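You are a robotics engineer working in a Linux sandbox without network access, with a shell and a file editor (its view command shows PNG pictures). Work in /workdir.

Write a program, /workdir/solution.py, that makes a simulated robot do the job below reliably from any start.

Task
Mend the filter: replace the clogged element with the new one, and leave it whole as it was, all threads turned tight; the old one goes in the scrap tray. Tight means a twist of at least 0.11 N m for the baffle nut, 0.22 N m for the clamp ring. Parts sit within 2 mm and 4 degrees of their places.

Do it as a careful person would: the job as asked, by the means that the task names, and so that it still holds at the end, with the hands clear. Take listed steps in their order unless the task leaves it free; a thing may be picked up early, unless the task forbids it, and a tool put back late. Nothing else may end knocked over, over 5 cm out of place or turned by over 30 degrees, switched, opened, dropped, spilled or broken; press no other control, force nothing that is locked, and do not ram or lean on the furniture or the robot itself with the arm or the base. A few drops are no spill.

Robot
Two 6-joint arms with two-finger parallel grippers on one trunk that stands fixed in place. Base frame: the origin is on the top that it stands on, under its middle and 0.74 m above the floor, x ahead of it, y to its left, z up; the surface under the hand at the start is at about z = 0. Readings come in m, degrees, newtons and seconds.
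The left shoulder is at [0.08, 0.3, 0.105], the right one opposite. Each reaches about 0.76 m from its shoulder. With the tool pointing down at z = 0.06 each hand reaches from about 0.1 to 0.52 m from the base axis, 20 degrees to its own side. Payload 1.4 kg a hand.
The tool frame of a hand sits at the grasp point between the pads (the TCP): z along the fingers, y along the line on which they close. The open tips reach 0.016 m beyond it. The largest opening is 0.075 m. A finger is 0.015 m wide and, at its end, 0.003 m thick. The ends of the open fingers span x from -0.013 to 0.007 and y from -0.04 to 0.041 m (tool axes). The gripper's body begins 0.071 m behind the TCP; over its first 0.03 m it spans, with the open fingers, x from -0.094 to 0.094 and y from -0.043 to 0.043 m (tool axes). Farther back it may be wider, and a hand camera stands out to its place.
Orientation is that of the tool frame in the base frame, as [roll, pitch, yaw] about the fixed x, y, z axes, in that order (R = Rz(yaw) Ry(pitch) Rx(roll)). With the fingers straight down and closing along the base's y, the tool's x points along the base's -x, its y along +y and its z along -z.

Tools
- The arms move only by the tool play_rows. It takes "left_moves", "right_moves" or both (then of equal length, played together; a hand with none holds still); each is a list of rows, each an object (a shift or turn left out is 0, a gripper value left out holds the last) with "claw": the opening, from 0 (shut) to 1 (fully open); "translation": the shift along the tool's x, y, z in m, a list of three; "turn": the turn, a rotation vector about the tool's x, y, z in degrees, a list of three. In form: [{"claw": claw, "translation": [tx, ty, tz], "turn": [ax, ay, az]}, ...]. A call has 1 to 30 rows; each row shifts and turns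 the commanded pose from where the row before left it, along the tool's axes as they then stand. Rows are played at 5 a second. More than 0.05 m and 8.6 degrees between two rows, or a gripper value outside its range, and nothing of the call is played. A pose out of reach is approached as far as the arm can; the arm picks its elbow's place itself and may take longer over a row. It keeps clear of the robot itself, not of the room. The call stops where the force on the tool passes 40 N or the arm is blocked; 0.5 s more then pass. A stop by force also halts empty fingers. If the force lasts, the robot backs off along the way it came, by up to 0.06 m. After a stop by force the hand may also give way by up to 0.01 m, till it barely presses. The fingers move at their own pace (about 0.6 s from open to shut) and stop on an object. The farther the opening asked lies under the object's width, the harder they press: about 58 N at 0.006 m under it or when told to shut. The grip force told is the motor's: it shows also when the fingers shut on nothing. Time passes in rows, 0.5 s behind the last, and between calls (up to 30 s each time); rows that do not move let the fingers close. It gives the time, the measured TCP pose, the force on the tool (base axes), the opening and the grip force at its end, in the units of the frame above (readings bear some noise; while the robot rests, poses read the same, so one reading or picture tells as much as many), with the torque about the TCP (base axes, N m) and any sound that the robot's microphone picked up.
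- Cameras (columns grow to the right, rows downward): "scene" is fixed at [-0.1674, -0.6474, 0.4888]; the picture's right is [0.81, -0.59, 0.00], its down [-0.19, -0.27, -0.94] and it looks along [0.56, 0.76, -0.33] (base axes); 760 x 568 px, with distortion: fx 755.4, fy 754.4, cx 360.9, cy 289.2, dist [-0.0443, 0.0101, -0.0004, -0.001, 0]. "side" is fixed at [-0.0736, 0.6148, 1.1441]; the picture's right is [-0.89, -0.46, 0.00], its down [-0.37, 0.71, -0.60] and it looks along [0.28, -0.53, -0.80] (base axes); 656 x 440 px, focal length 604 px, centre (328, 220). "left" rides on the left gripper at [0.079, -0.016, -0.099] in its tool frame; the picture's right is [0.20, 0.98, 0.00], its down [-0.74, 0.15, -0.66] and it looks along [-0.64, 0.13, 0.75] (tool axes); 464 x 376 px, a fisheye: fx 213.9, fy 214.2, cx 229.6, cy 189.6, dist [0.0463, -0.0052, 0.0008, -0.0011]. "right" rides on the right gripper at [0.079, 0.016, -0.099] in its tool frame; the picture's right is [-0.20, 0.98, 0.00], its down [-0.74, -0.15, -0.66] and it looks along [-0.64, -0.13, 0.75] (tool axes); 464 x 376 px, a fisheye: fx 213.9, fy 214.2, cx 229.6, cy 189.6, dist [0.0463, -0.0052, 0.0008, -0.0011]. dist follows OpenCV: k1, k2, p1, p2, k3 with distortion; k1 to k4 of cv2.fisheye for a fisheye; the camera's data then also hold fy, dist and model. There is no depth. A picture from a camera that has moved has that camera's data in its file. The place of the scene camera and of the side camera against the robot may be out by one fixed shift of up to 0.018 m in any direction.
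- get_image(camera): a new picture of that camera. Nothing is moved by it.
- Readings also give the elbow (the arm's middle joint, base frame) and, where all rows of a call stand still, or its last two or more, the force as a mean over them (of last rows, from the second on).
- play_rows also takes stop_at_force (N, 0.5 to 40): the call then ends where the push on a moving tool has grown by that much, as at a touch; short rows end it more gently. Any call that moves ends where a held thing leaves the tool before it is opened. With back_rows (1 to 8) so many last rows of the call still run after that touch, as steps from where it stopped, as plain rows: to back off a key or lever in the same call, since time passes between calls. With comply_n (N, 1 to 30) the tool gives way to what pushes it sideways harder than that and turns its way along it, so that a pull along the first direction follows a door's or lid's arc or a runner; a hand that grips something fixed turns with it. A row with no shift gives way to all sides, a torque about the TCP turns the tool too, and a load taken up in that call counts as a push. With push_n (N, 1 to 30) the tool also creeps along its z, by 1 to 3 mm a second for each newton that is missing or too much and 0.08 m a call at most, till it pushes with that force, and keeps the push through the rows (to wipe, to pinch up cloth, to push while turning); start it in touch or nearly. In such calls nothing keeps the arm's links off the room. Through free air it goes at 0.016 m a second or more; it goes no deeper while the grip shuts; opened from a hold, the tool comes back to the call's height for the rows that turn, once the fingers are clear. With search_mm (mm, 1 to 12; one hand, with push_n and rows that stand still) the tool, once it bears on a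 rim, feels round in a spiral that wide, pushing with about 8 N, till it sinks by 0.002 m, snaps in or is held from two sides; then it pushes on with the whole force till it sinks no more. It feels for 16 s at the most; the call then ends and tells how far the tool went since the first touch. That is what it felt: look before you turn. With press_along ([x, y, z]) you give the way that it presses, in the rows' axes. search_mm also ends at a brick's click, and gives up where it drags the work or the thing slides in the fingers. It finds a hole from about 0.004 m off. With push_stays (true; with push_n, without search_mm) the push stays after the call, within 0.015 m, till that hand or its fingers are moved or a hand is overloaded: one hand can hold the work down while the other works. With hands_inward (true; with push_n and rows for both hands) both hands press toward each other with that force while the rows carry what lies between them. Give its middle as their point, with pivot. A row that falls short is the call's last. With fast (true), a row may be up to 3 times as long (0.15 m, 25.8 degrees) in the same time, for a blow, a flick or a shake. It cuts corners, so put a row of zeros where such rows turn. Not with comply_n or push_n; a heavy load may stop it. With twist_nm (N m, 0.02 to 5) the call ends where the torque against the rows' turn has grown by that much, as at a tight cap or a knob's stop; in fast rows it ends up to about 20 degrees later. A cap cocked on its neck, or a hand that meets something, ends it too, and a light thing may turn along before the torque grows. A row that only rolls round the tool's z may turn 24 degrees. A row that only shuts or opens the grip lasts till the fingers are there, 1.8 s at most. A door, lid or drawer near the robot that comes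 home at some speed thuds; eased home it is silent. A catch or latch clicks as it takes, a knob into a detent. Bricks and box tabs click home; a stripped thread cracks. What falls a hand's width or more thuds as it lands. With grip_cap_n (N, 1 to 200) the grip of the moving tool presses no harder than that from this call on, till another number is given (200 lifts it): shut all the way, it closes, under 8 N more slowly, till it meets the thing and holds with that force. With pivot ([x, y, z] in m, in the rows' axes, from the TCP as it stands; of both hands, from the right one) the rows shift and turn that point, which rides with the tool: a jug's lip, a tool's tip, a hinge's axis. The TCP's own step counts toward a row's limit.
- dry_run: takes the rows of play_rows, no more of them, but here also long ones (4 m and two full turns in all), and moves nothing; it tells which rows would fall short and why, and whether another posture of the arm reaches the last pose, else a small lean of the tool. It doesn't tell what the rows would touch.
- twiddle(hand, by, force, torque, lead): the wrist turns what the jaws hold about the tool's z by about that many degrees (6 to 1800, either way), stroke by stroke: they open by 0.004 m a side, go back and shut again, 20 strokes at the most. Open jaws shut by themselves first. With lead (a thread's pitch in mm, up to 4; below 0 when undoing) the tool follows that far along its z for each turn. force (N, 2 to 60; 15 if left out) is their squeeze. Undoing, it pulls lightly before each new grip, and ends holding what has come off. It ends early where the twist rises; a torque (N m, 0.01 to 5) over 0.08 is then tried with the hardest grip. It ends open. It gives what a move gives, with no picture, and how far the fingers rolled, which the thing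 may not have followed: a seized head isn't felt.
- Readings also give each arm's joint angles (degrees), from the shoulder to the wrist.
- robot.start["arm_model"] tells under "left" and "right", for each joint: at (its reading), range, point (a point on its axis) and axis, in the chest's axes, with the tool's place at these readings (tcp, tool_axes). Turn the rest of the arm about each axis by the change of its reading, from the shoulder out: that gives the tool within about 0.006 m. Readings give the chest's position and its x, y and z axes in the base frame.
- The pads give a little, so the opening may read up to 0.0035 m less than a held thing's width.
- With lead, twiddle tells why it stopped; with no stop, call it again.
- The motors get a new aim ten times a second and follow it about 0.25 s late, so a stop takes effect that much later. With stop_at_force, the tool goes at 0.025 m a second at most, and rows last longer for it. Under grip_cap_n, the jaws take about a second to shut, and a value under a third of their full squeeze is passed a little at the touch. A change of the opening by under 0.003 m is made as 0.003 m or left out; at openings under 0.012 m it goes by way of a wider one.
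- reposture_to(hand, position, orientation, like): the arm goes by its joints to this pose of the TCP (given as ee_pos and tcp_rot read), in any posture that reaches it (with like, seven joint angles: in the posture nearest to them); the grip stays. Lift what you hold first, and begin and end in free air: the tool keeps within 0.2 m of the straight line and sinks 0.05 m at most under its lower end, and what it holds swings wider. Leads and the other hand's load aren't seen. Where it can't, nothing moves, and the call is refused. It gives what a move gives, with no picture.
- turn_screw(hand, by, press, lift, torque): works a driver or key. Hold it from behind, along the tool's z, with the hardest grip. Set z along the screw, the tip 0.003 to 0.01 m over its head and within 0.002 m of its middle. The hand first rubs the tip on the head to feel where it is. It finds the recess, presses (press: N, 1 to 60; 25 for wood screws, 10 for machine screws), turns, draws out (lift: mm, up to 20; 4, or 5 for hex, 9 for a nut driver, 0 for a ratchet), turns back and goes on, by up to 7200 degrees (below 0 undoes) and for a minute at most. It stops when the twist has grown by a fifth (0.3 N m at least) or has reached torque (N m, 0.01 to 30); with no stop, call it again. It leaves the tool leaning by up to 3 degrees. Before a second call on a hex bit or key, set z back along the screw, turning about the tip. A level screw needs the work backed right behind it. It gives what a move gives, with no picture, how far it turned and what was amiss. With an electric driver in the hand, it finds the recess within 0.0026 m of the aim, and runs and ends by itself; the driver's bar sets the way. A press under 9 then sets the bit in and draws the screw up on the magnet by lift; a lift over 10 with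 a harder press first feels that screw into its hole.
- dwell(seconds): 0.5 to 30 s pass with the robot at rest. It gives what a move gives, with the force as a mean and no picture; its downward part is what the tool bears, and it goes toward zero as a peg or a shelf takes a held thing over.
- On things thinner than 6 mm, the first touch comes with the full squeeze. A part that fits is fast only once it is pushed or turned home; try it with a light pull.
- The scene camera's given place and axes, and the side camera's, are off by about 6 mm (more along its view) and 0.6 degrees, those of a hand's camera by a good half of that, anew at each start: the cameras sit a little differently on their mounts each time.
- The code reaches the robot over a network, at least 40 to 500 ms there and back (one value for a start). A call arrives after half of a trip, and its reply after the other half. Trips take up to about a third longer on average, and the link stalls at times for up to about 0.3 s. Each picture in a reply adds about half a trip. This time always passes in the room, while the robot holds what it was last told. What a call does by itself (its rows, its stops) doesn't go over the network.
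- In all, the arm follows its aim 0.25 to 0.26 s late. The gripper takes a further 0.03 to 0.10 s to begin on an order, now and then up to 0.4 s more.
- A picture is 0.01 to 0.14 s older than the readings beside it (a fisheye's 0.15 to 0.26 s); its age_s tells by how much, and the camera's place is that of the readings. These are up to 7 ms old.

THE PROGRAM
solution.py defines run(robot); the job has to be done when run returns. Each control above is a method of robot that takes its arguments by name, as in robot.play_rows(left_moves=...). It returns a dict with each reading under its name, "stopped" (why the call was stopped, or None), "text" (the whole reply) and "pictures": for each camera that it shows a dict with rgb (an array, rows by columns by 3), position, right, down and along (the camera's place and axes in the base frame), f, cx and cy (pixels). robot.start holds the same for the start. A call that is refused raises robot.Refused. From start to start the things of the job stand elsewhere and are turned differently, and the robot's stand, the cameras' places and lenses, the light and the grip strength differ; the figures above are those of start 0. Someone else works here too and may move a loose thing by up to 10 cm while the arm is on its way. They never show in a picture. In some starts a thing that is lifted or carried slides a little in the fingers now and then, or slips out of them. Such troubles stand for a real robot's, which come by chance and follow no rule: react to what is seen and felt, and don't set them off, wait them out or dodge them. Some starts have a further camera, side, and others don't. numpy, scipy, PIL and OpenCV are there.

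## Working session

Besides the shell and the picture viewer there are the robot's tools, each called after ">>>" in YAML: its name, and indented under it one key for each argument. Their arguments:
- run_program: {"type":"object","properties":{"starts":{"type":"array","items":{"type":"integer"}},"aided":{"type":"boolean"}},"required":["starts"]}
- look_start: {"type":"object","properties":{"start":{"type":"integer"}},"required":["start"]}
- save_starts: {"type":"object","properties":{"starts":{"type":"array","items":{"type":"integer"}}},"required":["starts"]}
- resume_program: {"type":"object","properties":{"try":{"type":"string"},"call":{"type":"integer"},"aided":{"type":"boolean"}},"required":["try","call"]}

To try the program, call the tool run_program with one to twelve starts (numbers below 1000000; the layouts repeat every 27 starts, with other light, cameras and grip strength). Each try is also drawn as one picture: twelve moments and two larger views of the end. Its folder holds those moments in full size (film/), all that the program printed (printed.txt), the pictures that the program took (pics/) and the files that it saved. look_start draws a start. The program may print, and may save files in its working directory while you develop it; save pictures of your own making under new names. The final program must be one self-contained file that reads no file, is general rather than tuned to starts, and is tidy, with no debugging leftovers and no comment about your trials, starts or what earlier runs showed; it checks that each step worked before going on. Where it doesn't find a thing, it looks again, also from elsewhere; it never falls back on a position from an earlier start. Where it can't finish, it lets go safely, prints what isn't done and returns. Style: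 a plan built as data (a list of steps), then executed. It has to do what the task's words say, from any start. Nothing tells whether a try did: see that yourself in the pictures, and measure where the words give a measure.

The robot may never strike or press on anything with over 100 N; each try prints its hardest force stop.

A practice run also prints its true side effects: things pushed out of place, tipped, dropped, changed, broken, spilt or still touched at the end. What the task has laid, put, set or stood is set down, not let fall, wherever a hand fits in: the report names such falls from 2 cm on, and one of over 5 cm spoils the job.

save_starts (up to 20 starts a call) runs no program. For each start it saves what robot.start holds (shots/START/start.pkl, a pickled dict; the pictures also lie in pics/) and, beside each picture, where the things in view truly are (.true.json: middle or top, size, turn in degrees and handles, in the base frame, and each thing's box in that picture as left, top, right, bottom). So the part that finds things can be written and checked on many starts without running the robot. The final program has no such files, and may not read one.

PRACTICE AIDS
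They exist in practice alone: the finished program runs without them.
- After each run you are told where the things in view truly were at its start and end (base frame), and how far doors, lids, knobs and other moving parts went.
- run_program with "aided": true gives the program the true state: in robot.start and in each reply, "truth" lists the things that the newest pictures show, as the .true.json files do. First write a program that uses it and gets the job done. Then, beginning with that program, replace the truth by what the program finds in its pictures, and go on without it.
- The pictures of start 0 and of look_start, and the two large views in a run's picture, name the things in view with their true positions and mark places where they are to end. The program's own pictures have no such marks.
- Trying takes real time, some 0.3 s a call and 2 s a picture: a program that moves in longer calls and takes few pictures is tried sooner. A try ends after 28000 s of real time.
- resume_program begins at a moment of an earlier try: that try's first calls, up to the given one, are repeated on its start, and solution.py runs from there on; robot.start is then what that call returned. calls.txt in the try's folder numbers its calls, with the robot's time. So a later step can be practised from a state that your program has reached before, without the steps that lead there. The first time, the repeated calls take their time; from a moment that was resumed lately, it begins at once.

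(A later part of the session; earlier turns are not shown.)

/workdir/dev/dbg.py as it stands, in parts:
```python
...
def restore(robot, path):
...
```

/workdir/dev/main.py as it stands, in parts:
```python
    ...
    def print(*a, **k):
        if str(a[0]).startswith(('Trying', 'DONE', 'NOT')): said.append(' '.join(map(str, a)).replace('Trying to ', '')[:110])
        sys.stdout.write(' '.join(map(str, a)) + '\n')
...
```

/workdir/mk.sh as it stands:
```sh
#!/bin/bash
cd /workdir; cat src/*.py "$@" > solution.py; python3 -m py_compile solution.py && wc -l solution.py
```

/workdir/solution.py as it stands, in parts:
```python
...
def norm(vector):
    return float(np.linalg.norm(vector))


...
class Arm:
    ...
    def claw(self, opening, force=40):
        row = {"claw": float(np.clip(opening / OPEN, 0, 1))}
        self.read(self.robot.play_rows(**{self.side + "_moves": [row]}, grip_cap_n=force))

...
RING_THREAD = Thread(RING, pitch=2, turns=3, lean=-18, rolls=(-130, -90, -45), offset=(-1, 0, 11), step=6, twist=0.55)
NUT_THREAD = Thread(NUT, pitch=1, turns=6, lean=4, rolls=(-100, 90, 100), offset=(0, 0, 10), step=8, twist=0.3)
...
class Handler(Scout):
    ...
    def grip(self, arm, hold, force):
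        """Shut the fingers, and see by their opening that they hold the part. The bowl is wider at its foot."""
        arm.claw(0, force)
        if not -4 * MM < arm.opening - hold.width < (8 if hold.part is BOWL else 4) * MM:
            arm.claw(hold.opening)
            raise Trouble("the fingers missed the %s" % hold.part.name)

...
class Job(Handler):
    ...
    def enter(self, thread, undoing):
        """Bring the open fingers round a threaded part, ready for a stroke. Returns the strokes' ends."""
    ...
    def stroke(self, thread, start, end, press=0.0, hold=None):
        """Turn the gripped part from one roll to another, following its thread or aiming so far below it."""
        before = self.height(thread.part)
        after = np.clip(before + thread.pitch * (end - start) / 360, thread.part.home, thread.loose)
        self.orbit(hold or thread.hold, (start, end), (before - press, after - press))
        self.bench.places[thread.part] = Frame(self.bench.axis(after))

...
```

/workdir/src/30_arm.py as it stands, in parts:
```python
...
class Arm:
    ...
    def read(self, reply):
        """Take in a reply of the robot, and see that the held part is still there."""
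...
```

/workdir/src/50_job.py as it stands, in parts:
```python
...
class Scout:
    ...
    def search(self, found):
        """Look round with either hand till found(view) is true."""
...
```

```bash
cd /workdir && cat dev/main.py; cat dev/dbg.py; ls runs | grep 039; ls runs/039_start200
```

```text
import time, traceback
TRUTH = {}
NAMES = {RING: 'clamp ring', BOWL: 'filter bowl', NUT: 'baffle nut', OLD: 'clogged element', NEW: 'new element'}
def _image(self, **kw):
    self.n += 1
    r = self._r.get_image(**kw); TRUTH.clear(); TRUTH.update({t['name']: t for t in r.get('truth', [])}); return r
Counted.get_image = _image
def true_of(job, part):
    t = TRUTH.get(NAMES[part])
    if t is None or getattr(job, 'F', None) is None: return None
    return job.bench.site.place(np.array(t['centre']) - job.F), t['tilt'], t['yaw']
def brief(x):
    if isinstance(x, (Part,)): return x.name
    if isinstance(x, Thread): return x.part.name
    if isinstance(x, Arm): return x.side
    if isinstance(x, Frame): return str((x.p * 1e3).round(1)) + (' tilt %.0f@%.0f' % (tilt_of(x), bearing(x.R[:, 2])) if tilt_of(x) > 3 else '')
    if isinstance(x, Goal): return 'goal' + str((x.point * 1e3).round(0)) + (' tilt %d' % x.tilt if x.tilt else '')
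    if isinstance(x, (float, np.floating)): return '%.4g' % x
    if isinstance(x, tuple): return '(' + ' '.join(brief(y) for y in x) + ')'
    if isinstance(x, (View, Hold, list)): return '.'
    return str(x)
def traced(name, after=None, args=True):
    f = getattr(Job, name)
    def g(job, *a, **k):
        r = f(job, *a, **k)
        extra = after(job, r, *a) if after else ''
        if extra is not None: print(f'  [{job.robot.n}]', name, *map(brief, a if args else ()), '->', brief(r), extra)
        return r
    setattr(Job, name, g)
_look = Job.look
def _keeping(job, arm):
    n = len(arm.fixes); v = _look(job, arm)
    keep(arm, v, f'{arm.robot.n}:' + sys._getframe(1).f_code.co_name + '<' + sys._getframe(2).f_code.co_name)
    SHOTS[-1].update(truth={NAMES[p]: true_of(job, p) for p in NAMES} if job.bench.site else {}, fixed=len(arm.fixes) > n,
                     hold=arm.hold and (arm.hold.part.name, arm.hold.middle.copy(), arm.hold.lean + arm.hold.tilt))
    return v
Job.look = _keeping
SHARE = [0]
_fl = best_fit
def best_fit(*a):
    r = _fl(*a); SHARE[0] = r[1]; return r
def _err(job, frame, part):
    t = true_of(job, part)
    return ('' if t is None else f'err {(frame.p - t[0]) * 1e3}' if frame else f'true {t[0] * 1e3}') + (f' true tilt {t[1]}' if t and t[1] > 2 else '') + f' share {SHARE[0]:.2f}' + ('' if SHOTS[-1]['fixed'] else ' nofix')
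def _held(job, r, arm, *a):
    h = arm.hold; t = true_of(job, h.part)
    return f'hold {(h.middle * 1e3).round(1)} lean {h.lean:.1f} share {SHARE[0]:.2f}' + ('' if t is None else f' true {(arm.pose().local(t[0]) * 1e3).round(1)} tilt {t[1]}')
traced('trace', lambda job, r, view, part, *a: part.name + ' ' + _err(job, r, part), False)
traced('measure', lambda job, r, arm, part, z: _err(job, job.bench.places.get(part), part))
_fp = find_pose
def find_pose(*a):
    r = _fp(*a); SHARE[0] = r[1]; return r
traced('examine', lambda job, r, p, near: f'{(near[:2] * 1e3).round()} {p.name} {brief(job.bench.places.get(p))} {_err(job, job.bench.places.get(p), p)}', False)
traced('put_down')
traced('refit', _held)
traced('approach', lambda job, r, *a: f'for tilt {a[2][0].tilt}' + (f' lean {r[2].lean:.0f} w {r[2].width * 1e3:.0f} q {r[0].q.round(0)}' if r else ''))
traced('carry'); traced('note_tray', lambda job, r, *a: brief(job.bench.tray) if r > .2 and job.active.hold else None)
_off = Job.comes_off
def _pull(job):
    n = len(open('log.txt').readlines()); r = _off(job); L = open('log.txt').readlines()
    z = [float(l.split('p=[')[1].split(']')[0].split(',')[2]) for l in L[n - 1:n + 1]]
    print(f'  [{job.robot.n}] pull {r} rise {(z[1] - z[0]) * 1e3:.1f} f', L[n].split('f=')[1].split(']')[0]); return r
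Job.comes_off = _pull
traced('feel', lambda job, r, arm, z, roll: f'at {(job.bench.site.local(arm.pose().place(arm.hold.middle)) * 1e3).round(1)}')
TQ = []
traced('stroke', lambda job, r, th, a, b, *k: TQ.append(job.main.reply[job.main.side + '_torque'][2]) if abs(a - b) < 9 else None)
traced('tighten', lambda job, r, *a: (str(TQ), TQ.clear())[0])
NUMBER = [0]
_go = Job.go
def _dropping_go(job, arm, goal, opening, onward=()):
    # development only: let the held part fall part of the way along a carry, in motion
    if arm.hold and NUMBER[0] in DROPS and goal is not None and (path := job.bench.route(arm, goal, opening)):
        share = DROPS.pop(NUMBER[0]) or RNG[0].uniform(0.2, 0.9)
        rows = [row for row, _ in arm.rows(arm.lead(path)[0])]
        k = int(share * len(rows)); rows = rows[:k + 3]; rows[k]['claw'] = 1.0
        hold, arm.hold = arm.hold, None
        for i in range(0, len(rows), 30): arm.read(job.robot.play_rows(**{arm.side + '_moves': rows[i:i + 30]}))
        print('  TEST DROP at', (arm.pose().place(hold.middle) - job.bench.site.p) * 1e3, 'share %.2f' % share)
        arm.aim_known = False
        raise Dropped('test drop of the ' + hold.part.name)
    return _go(job, arm, goal, opening, onward)
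RNG = []
Job.go = _dropping_go
_recover = Job.recover
def _noting_recover(job):
    ckpt(job.robot, 'trouble%d' % job.robot.n, (job, NUMBER[0])); return _recover(job)
def perform(job, words, action, *things):
    for attempt in range(ATTEMPTS):
        try:
            if attempt: job.recover()
            action(job, *things); return True
        except Exception as trouble:
            if not isinstance(trouble, Trouble): traceback.print_exc(file=sys.stdout)
            print("Trying to %s: %s%s." % (words, '' if isinstance(trouble, Trouble) else 'EXC ', trouble))
    return False
Job.recover = _noting_recover
def run(robot):
    first, said = 0, []
    if RESUME:
        def miss(c):
            job = c[1][1][0]; r = max((a.reply for a in job.arms), key=lambda r: r['time_s'])
            return sum(norm(np.array(r[s + '_ee_pos']) - robot.start[s + '_ee_pos']) for s in ('left', 'right'))
        name, (robot, (job, first)) = min(((p, restore(robot, '/workdir/runs/' + p)) for p in RESUME.split()), key=miss)
        if 'trouble' in name: _recover(job)
    else:
        robot = Counted(robot); job = Job(robot)
        T = {t['name']: t for t in robot.start.get('truth', [])}
        job.F = np.array(T['clamp ring']['centre']) * [1, 1, 0] if 'clamp ring' in T else None
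    RNG.append(np.random.default_rng(int(abs(sum(robot.start['right_ee_pos'])) * 1e4) + SPIN))
    global print
    def print(*a, **k):
        if str(a[0]).startswith(('Trying', 'DONE', 'NOT')): said.append(' '.join(map(str, a)).replace('Trying to ', '')[:110])
        sys.stdout.write(' '.join(map(str, a)) + '\n')
    try:
        for number in range(first, min(LAST, len(PLAN))):
            step = PLAN[number]; NUMBER[0] = number
            ckpt(robot, str(number), (job, number))
            print(f'STEP {number} [{robot.n}] t={max(a.reply["time_s"] for a in job.arms)} cpu={time.process_time():.0f}', step[0])
            if not perform(job, *step):
                print('NOT DONE', step[0]); break
        else: print('DONE', robot.n)
    except Exception: traceback.print_exc(file=sys.stdout); said.append('EXCEPTION')
    sys.stdout.write(' ' * 2700 + '>> ' + ' / '.join([x for x in said if 'test drop' not in x][:3] + said[3:][-1:]) + '\n')
    save(site=job.bench.site and (job.bench.site.p, job.bench.site.R))
RESUME, LAST, DROPS, SPIN = None, 7, {6: 0.72}, 5
import pickle
np.set_printoptions(linewidth=200, precision=2, suppress=True)
SHOTS = []
def truth(robot, cam):
    r = robot.get_image(camera=cam)
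    return {t['name']: t for t in r.get('truth', [])}
def show(a, tag, goal=None):
    P = a.pose(); r = a.reply
    e = '' if goal is None else f' err={(P.p-goal.p)*1e3} rot={turn_of(P.R@goal.R.T)}'
    lag = '' if a.command is None else f' lag={a.command-a.motors}'
    print(f"{tag} t={r['time_s']} p={P.p*1e3}{e}{lag} f={r[a.side+'_contact_force']} tq={r[a.side+'_torque']} o={a.opening} g={r[a.side+'_finger_force']} {r['stopped'] or ''}", *[f'{k}:{v}' for k, v in r.items() if 'sound' in k or 'hear' in k])
def keep(a, view, tag):
    v = view; t = a.pose()
    SHOTS.append(dict(tag=tag, side=a.side, tool=(t.p, t.R), q=a.q, opening=a.opening, view=dict(rgb=v.rgb.clip(0, 255).astype(np.uint8) if len(SHOTS) < 200 else None, position=v.t, right=v.R[:, 0], down=v.R[:, 1], along=v.R[:, 2], f=v.focal[0], fy=v.focal[1], cx=v.centre[0], cy=v.centre[1], dist=v.k)))
def save(**k):
    pickle.dump((SHOTS[:200], k), open('shots.pkl', 'wb'))
class Counted:
    def __init__(self, robot, n=0): self._r, self.n, self.start = robot, n, robot.start
    def __getattr__(self, k):
        if k == 'Refused': return self._r.Refused
        f = getattr(self._r, k)
        def g(**kw):
            self.n += 1
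            r = f(**kw)
            if k == 'play_rows':
                s = 'left' if 'left_moves' in kw else 'right'
                extra = {x: y for x, y in r.items() if 'sound' in x or 'hear' in x or 'micro' in x}
                open('log.txt', 'a').write(f"{self.n} t={r['time_s']} {s[0]} {sys._getframe(2).f_code.co_name}<{sys._getframe(3).f_code.co_name} n={len(kw[s + '_moves'])} p={r[s + '_ee_pos']} o={r[s + '_opening']} g={r[s + '_finger_force']} f={r[s + '_contact_force']} tq={r[s + '_torque']} {r['stopped'] or ''} {extra or ''}\n")
                if extra or r['stopped']: print(f'  [{self.n}] !!', r['stopped'], extra, 'o', r[s + '_opening'])
            return r
        return g
import io, sys, types
class _P(pickle.Pickler):
    def persistent_id(self, o):
        if isinstance(o, Counted): return 'robot'
        if isinstance(o, type) and globals().get(o.__name__) is o and o.__module__ == Frame.__module__: return 'cls:' + o.__name__
        if isinstance(o, (Part, Thread)): return 'cls:' + [k for k, v in globals().items() if v is o][0]
        if isinstance(o, dict) and 'pictures' in o and 'text' in o: return ('reply', {k: v for k, v in o.items() if k != 'pictures'})
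def ckpt(robot, name, state):
    b = io.BytesIO(); _P(b).dump((robot.n, state)); open(f'ck_{name}.pkl', 'wb').write(b.getvalue())

def restore(robot, path):
    robot = Counted(robot)
    class U(pickle.Unpickler):
        def persistent_load(self, i):
            if isinstance(i, tuple): return i[1]
            return robot if i == 'robot' else globals()[i[4:]]
    robot.n, state = U(open(path, 'rb')).load()
    return robot, state
039_start200
039_start201
039_start202
039_start203
039_start204
039_start205
039_start206
039_start207
calls.txt
ck_0.pkl
ck_1.pkl
ck_10.pkl
ck_11.pkl
ck_12.pkl
ck_13.pkl
ck_14.pkl
ck_15.pkl
ck_16.pkl
ck_17.pkl
ck_2.pkl
ck_3.pkl
ck_4.pkl
ck_5.pkl
ck_6.pkl
ck_7.pkl
ck_8.pkl
ck_9.pkl
ck_trouble269.pkl
ck_trouble313.pkl
ck_trouble408.pkl
film
film.png
log.txt
pics
printed.txt
shots.pkl
solution.py
```

```bash
cd /workdir && grep -h "tighten " runs/039_start*/printed.txt | grep -v STEP | cut -c1-260; echo; grep -h "tighten " runs/032_start*/printed.txt | grep -v STEP | cut -c1-260; grep -H "STEP 1[0156]" runs/039_start20[0235]/printed.txt | cut -c1-120; diff <(awk '/def tighten/,/def check_seat/' runs/039_start200/solution.py) <(awk '/def tighten/,/def check_seat/' solution.py) && echo "tighten unchanged"
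```

```text
Trying to tighten the baffle nut: the left arm was held up (stopped in row 3 (left hand): the force on the tool passed its limit at 40 N (the readings are from after the stop); the commanded pose is now the measured one).
                                                                                                                                                                                                                                                                    
runs/039_start200/printed.txt:STEP 10 [556] t=1293.3 cpu=59 see that the baffle nut is down
runs/039_start200/printed.txt:STEP 11 [558] t=1294.7 cpu=59 put the bowl back
runs/039_start200/printed.txt:STEP 15 [682] t=1562.4 cpu=65 see that the clamp ring is down
runs/039_start200/printed.txt:STEP 16 [684] t=1563.8 cpu=65 see that the clogged element is still in the scrap tray
runs/039_start202/printed.txt:STEP 10 [746] t=1603.7 cpu=147 see that the baffle nut is down
runs/039_start202/printed.txt:STEP 11 [748] t=1605.0 cpu=147 put the bowl back
runs/039_start202/printed.txt:STEP 15 [874] t=1866.8 cpu=153 see that the clamp ring is down
runs/039_start202/printed.txt:STEP 16 [876] t=1868.1 cpu=153 see that the clogged element is still in the scrap tray
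runs/039_start203/printed.txt:STEP 10 [563] t=1267.9 cpu=65 see that the baffle nut is down
runs/039_start203/printed.txt:STEP 11 [565] t=1269.1 cpu=65 put the bowl back
runs/039_start203/printed.txt:STEP 15 [709] t=1556.2 cpu=69 see that the clamp ring is down
runs/039_start203/printed.txt:STEP 16 [711] t=1557.4 cpu=70 see that the clogged element is still in the scrap tray
runs/039_start205/printed.txt:STEP 10 [536] t=1163.1 cpu=45 see that the baffle nut is down
runs/039_start205/printed.txt:STEP 11 [538] t=1164.3 cpu=45 put the bowl back
runs/039_start205/printed.txt:STEP 15 [670] t=1430.3 cpu=50 see that the clamp ring is down
runs/039_start205/printed.txt:STEP 16 [672] t=1431.6 cpu=50 see that the clogged element is still in the scrap tray
tighten unchanged
```

```bash
cd /workdir && grep -h "\] tighten" runs/039_start*/printed.txt runs/032_start*/printed.txt | cut -c1-300; ls -la runs/039_start200/printed.txt; tail -30 runs/039_start200/printed.txt | cut -c1-220
```

```text
-rw-r--r-- 1 agent agent 9944 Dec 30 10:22 runs/039_start200/printed.txt
  [447] trace -> [ 328.6 -313.4    6.7] baffle nut err [ 1.1  -3.43 -1.34] share 0.85 nofix
  [450] trace -> [ 329.4 -313.1    6.5] baffle nut err [ 1.86 -3.06 -1.54] share 0.80 nofix
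  [459] carry right . -> (goal[247. -52. 104.] 90) 
  [461] refit right -> . hold [ 3.8 -0.   9.4] lean 4.7 share 0.94 true [ 2.8  0.6 10.5] tilt 0
  [467] feel right 0.1035 90 -> True at [  0.4  -0.6 104.2]
  [470] pull False rise 1.0 f [-2.9, -0.2, -13.8
STEP 9 [471] t=1050.6 cpu=57 tighten the baffle nut
STEP 10 [556] t=1293.3 cpu=59 see that the baffle nut is down
  [558] measure right baffle nut 0.0975 -> 0.09886 err [0.   0.   0.86] share 0.88
STEP 11 [558] t=1294.7 cpu=59 put the bowl back
  [561] approach bowl [106.1 -32.1  48.2] . -> (right [106.1 -32.1  50.2] tilt 166@81 .) for tilt 0 lean 14 w 43 q [ 78.  -1. 105.  61.  89.  -2.]
  [563] trace -> [106.3 -32.7  48. ] bowl err [-0.4  -0.51  0.99] share 0.97
  [566] trace -> [104.4 -33.4  48.8] bowl err [-2.27 -1.22  1.83] share 0.99
  [572] carry right . -> (goal[247. -52.  98.] 0) 
  [574] refit right -> . hold [ 1.1 -0.   2.3] lean 14.2 share 1.00 true [0.1 0.6 3.3] tilt 0
  [577] feel right 0.146 0 -> True at [ -0.1   0.5 143. ]
  [579] feel right 0.098 0 -> True at [-1.1 -0.6 98.4]
  [583] measure right bowl 0.098 -> 0.09799 err [ 0.05 -1.   -0.01] share 1.00
STEP 12 [583] t=1343.2 cpu=62 have the clamp ring round the bowl
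  [585] measure right clamp ring 0.063 -> 0.06254 err [ 0.    0.   -0.46] share 1.00
STEP 13 [585] t=1345.3 cpu=62 start the clamp ring on its thread
  [606] pull False rise 0.8 f [0.5, 4.5, -11.3
STEP 14 [607] t=1389.3 cpu=63 tighten the clamp ring
STEP 15 [682] t=1562.4 cpu=65 see that the clamp ring is down
  [684] measure right clamp ring 0.057 -> 0.05723 err [0.   0.   0.23] share 1.00
STEP 16 [684] t=1563.8 cpu=65 see that the clogged element is still in the scrap tray
  [692] trace -> [364.5 259.3  22.5] clogged element err [1.53 2.74 0.47] share 0.72
STEP 17 [692] t=1580.2 cpu=65 take the hands clear
DONE 694
                                                                                                                                                                                                                            
```

```bash
cd /workdir && python3 - <<'E'
import re,glob
for d in sorted(glob.glob('runs/039_start*'))+sorted(glob.glob('runs/032_start*')):
    P=open(d+'/printed.txt').read()
    L={int(l.split()[0]):l for l in open(d+'/log.txt')}
    for name in ('see that the baffle nut is down','see that the clamp ring is down'):
        m=re.search(r'STEP \d+ \[(\d+)\].*'+name,P)
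        if not m: continue
        n=int(m.group(1))
        seq=[]
        for k in range(n-12,n+1):
            if k in L:
                l=L[k]; tq=float(l.split('tq=[')[1].split(']')[0].split(',')[2]); g=float(l.split('g=')[1].split()[0])
                seq.append('%.2f%s'%(tq,'' if g>10 else '*'))
        print(d[5:],name[13:23],' '.join(seq))
E
```

```text
039_start200 baffle nut 0.04* 0.00* -0.02* -0.04 0.08 0.06 0.07 0.08 0.29 0.40 0.02* -0.03*
039_start200 clamp ring 0.08 0.04 0.03 0.02 0.04 0.05 0.27 0.52 0.51 0.86 0.01* -0.01*
039_start202 baffle nut 0.06* 0.01* 0.00* -0.02 0.03 0.03 0.01 0.09 0.23 0.45 0.04* 0.01*
039_start202 clamp ring 0.08 0.08 0.06 0.02 0.05 0.05 0.04 0.06 0.45 0.67 0.03* 0.04*
039_start203 baffle nut 0.04* -0.05* -0.03 0.02 0.04 0.04 -0.01 0.09 0.24 0.43 0.02* -0.01*
039_start203 clamp ring 0.03 0.02 0.05* -0.06* -0.02 0.07 0.32 0.55 0.47 0.83 0.02* -0.04*
039_start204 baffle nut 0.04* 0.04* 0.01* -0.08 0.01 0.03 0.02 0.04 0.15 0.36 0.00* -0.01*
039_start204 clamp ring 0.07 0.02 0.07 0.04 0.07 0.03 0.12 0.07 0.47 0.75 0.06* 0.01*
039_start205 baffle nut 0.00* -0.01* -0.07 0.09 0.04 0.01 0.05 0.12 0.28 0.38 0.01* 0.04*
039_start205 clamp ring 0.06 0.08 0.06 0.22 0.39 0.44 0.04* -0.05* -0.33 0.62 0.03* 0.00*
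039_start206 baffle nut -0.01* -0.04 0.04 0.07 0.06 0.06 0.11 0.24 0.34 0.45 0.03* -0.01*
039_start206 clamp ring 0.02 0.11 0.15 0.51 0.38 0.00* -0.04* -0.21 0.35 0.71 0.03* 0.03*
039_start207 baffle nut 0.02* -0.04* -0.03 0.05 0.02 0.06 0.01 0.09 0.30 0.36 0.02* 0.00*
039_start207 clamp ring 0.04 0.08 0.09 0.05 0.10 0.06 0.08 0.07 0.42 0.71 0.00* -0.02*
032_start1 baffle nut 0.01* 0.01* 0.04 0.03 0.05 0.07 0.01 0.09 0.31 0.50 0.04* -0.02*
032_start1 clamp ring 0.06 0.05 0.02 0.06 0.03 0.07 0.09 0.04 0.21 0.36 0.80 0.02* -0.02*
032_start100 baffle nut -0.03* -0.07 0.07 0.02 0.03 0.05 0.16 0.16 0.32 0.54 0.01* 0.01*
032_start100 clamp ring 0.07 0.06 0.02 0.07 0.06 0.03* -0.03* -0.03 0.06 0.51 0.67 -0.01* -0.01*
032_start13 baffle nut 0.02* 0.03* 0.00* -0.02 0.03 0.02 0.10 0.08 0.17 0.38 0.03* 0.02*
032_start13 clamp ring 0.07 0.06 0.09 0.09 0.07 0.07 0.07 0.05 0.47 0.73 0.03* 0.00*
032_start15 baffle nut 0.05* 0.04* -0.02* -0.04 0.01 0.03 0.07 0.04 0.21 0.39 0.02* 0.01*
032_start15 clamp ring 0.04 0.04 0.05 0.08 0.07 0.03* 0.00* -0.04 0.35 0.62 0.00* 0.01*
032_start24 baffle nut -0.04* -0.07 0.06 0.02 0.04 0.03 0.08 0.29 0.28 0.48 0.03* 0.00*
032_start24 clamp ring 0.08 0.07 0.05 0.07 0.08 0.06* -0.04* 0.07 0.13 0.57 0.62 0.03* -0.01*
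032_start9 baffle nut 0.01* -0.06* -0.03* 0.01 0.37 0.24 0.46 0.59 0.06* 0.03*
032_start9 clamp ring 0.05 0.02 0.06 0.05 0.06 0.04 0.06 0.05 0.36 0.73 0.01* 0.01*
```

```bash
cd /workdir && cat > dev/loose.py <<'E'
CKS = ['039_start205/ck_15.pkl', '039_start204/ck_10.pkl', '039_start202/ck_15.pkl', '039_start207/ck_10.pkl']
def run(robot):
    def miss(c):
        job = c[1][1][0]; r = max((a.reply for a in job.arms), key=lambda r: r['time_s'])
        return sum(norm(np.array(r[s + '_ee_pos']) - robot.start[s + '_ee_pos']) for s in ('left', 'right'))
    name, (robot, (job, first)) = min(((p, restore(robot, '/workdir/runs/' + p)) for p in CKS), key=miss)
    thread = RING_THREAD if first == 15 else NUT_THREAD
    arm = job.main
    low, high = job.enter(thread, undoing=True)
    job.grip(arm, thread.hold, 40)
    out = [arm.reply[arm.side + '_torque'][2]]
    for roll in np.arange(low, low + 44, 2):
        job.stroke(thread, roll, roll + 2)
        out.append(arm.reply[arm.side + '_torque'][2])
    arm.claw(thread.part.opening)
    print(name, thread.part.name, 'twist while undoing in 2 degree steps:', out)
E
./mk.sh dev/dbg.py dev/loose.py && grep -H "STEP 1[05]" runs/039_start20[2457]/printed.txt | cut -c1-100
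```

```text
2140 solution.py
runs/039_start202/printed.txt:STEP 10 [746] t=1603.7 cpu=147 see that the baffle nut is down
runs/039_start202/printed.txt:STEP 15 [874] t=1866.8 cpu=153 see that the clamp ring is down
runs/039_start204/printed.txt:STEP 10 [743] t=1491.3 cpu=101 see that the baffle nut is down
runs/039_start204/printed.txt:STEP 15 [879] t=1736.0 cpu=107 see that the clamp ring is down
runs/039_start205/printed.txt:STEP 10 [536] t=1163.1 cpu=45 see that the baffle nut is down
runs/039_start205/printed.txt:STEP 15 [670] t=1430.3 cpu=50 see that the clamp ring is down
runs/039_start207/printed.txt:STEP 10 [682] t=1493.4 cpu=69 see that the baffle nut is down
runs/039_start207/printed.txt:STEP 15 [835] t=1822.7 cpu=77 see that the clamp ring is down
```

>>> resume_program:
  try: "039_start205"
  call: 670
  aided: true

```text
start 205: the program ran to its end; ended at 1476 s after 35 calls; force stops 0; side effects: af old was dropped, not set down; picture: runs/042_start205/film.png
truly, at the start (base frame, m): new element middle [0.172, 0.129, 0.018], turned 85.0 degrees; filter bowl middle [0.26, 0.05, 0.098], turned -90.0 degrees; baffle nut middle [0.26, 0.05, 0.098], turned -90.0 degrees; clamp ring middle [0.26, 0.05, 0.057], turned -90.0 degrees; clogged element middle [0.26, 0.05, 0.072], turned -90.0 degrees; scrap top [0.256, 0.331, 0.004], turned -101.0 degrees; scrap tray middle [0.256, 0.331, 0.015], turned -101.0 degrees; filter leaflet middle [0.589, 0.05, 0.234], turned -90.0 degrees
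truly, at the end (base frame, m): new element middle [0.26, 0.05, 0.072], turned -178.0 degrees; filter bowl middle [0.26, 0.051, 0.098], turned -88.0 degrees; baffle nut middle [0.26, 0.05, 0.098], turned -66.0 degrees; clamp ring middle [0.26, 0.05, 0.057], turned -8.0 degrees; clogged element middle [0.281, 0.288, 0.022], turned -15.0 degrees; scrap top [0.256, 0.331, 0.004], turned -101.0 degrees; scrap tray middle [0.256, 0.331, 0.015], turned -101.0 degrees; filter leaflet middle [0.589, 0.05, 0.234], turned -90.0 degrees
039_start205/ck_15.pkl clamp ring twist while undoing in 2 degree steps: [-0.04, -0.43, -0.26, -0.13, -0.06, -0.07, -0.03, -0.1, -0.06, -0.04, -0.06, -0.03, -0.07, -0.02, -0.09, -0.07, -0.08, -0.04, -0.07, -0.09, -0.06, -0.08, -0.1]
```

>>> resume_program:
  try: "039_start204"
  call: 743
  aided: true

```text
start 204: the program ran to its end; ended at 1534 s after 35 calls; force stops 0; side effects: af old was dropped, not set down; picture: runs/043_start204/film.png
truly, at the start (base frame, m): new element middle [0.172, -0.125, 0.018], turned -122.0 degrees; filter bowl middle [0.26, 0.0, 0.098], turned -90.0 degrees; baffle nut middle [0.26, 0.0, 0.098], turned -90.0 degrees; clamp ring middle [0.26, 0.0, 0.057], turned -90.0 degrees; clogged element middle [0.26, 0.0, 0.072], turned -90.0 degrees; scrap top [0.249, 0.193, 0.004], turned -128.0 degrees; scrap tray middle [0.249, 0.193, 0.015], turned -128.0 degrees; filter leaflet middle [0.589, 0.0, 0.234], turned -90.0 degrees
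truly, at the end (base frame, m): 
039_start204/ck_10.pkl baffle nut twist while undoing in 2 degree steps: [0.05, -0.27, -0.25, -0.18, -0.13, -0.02, -0.06, -0.04, -0.08, -0.01, -0.03, -0.01, -0.04, -0.06, -0.07, -0.06, -0.04, -0.04, -0.05, -0.05, -0.06, -0.03, -0.03]
```

```bash
cd /workdir && grep -c "TEST DROP" runs/039_start204/printed.txt runs/039_start205/printed.txt; grep -h -A1 "TEST DROP" runs/039_start204/printed.txt runs/039_start205/printed.txt | cut -c1-160; cp dev/good_041.py solution.py && cmp solution.py runs/041_start135/solution.py && echo "identical to the program of run 041" && python3 dev/lint.py && python3 -c "import solution; print(len(solution.PLAN), 'steps')"
```

```text
runs/039_start204/printed.txt:3
runs/039_start205/printed.txt:3
  TEST DROP at [-14.5  197.38 102.46] share 0.74
Trying to put the clogged element in the scrap tray: test drop of the clogged element.
--
  TEST DROP at [ -77.48 -105.86  159.49] share 0.45
Trying to put the new element on the stem: test drop of the new element.
--
  TEST DROP at [ -1.54  -4.07 128.54] share 0.89
Trying to start the baffle nut on its thread: test drop of the baffle nut.
--
  TEST DROP at [-19.88 283.42 152.02] share 0.64
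Trying to put the clogged element in the scrap tray: test drop of the clogged element.
--
  TEST DROP at [-90.97  72.39 154.55] share 0.29
Trying to put the new element on the stem: test drop of the new element.
--
  TEST DROP at [-97.13 -49.99 136.68] share 0.48
Trying to start the baffle nut on its thread: test drop of the baffle nut.
identical to the program of run 041
unused []
undefined []
long []
18 steps
```

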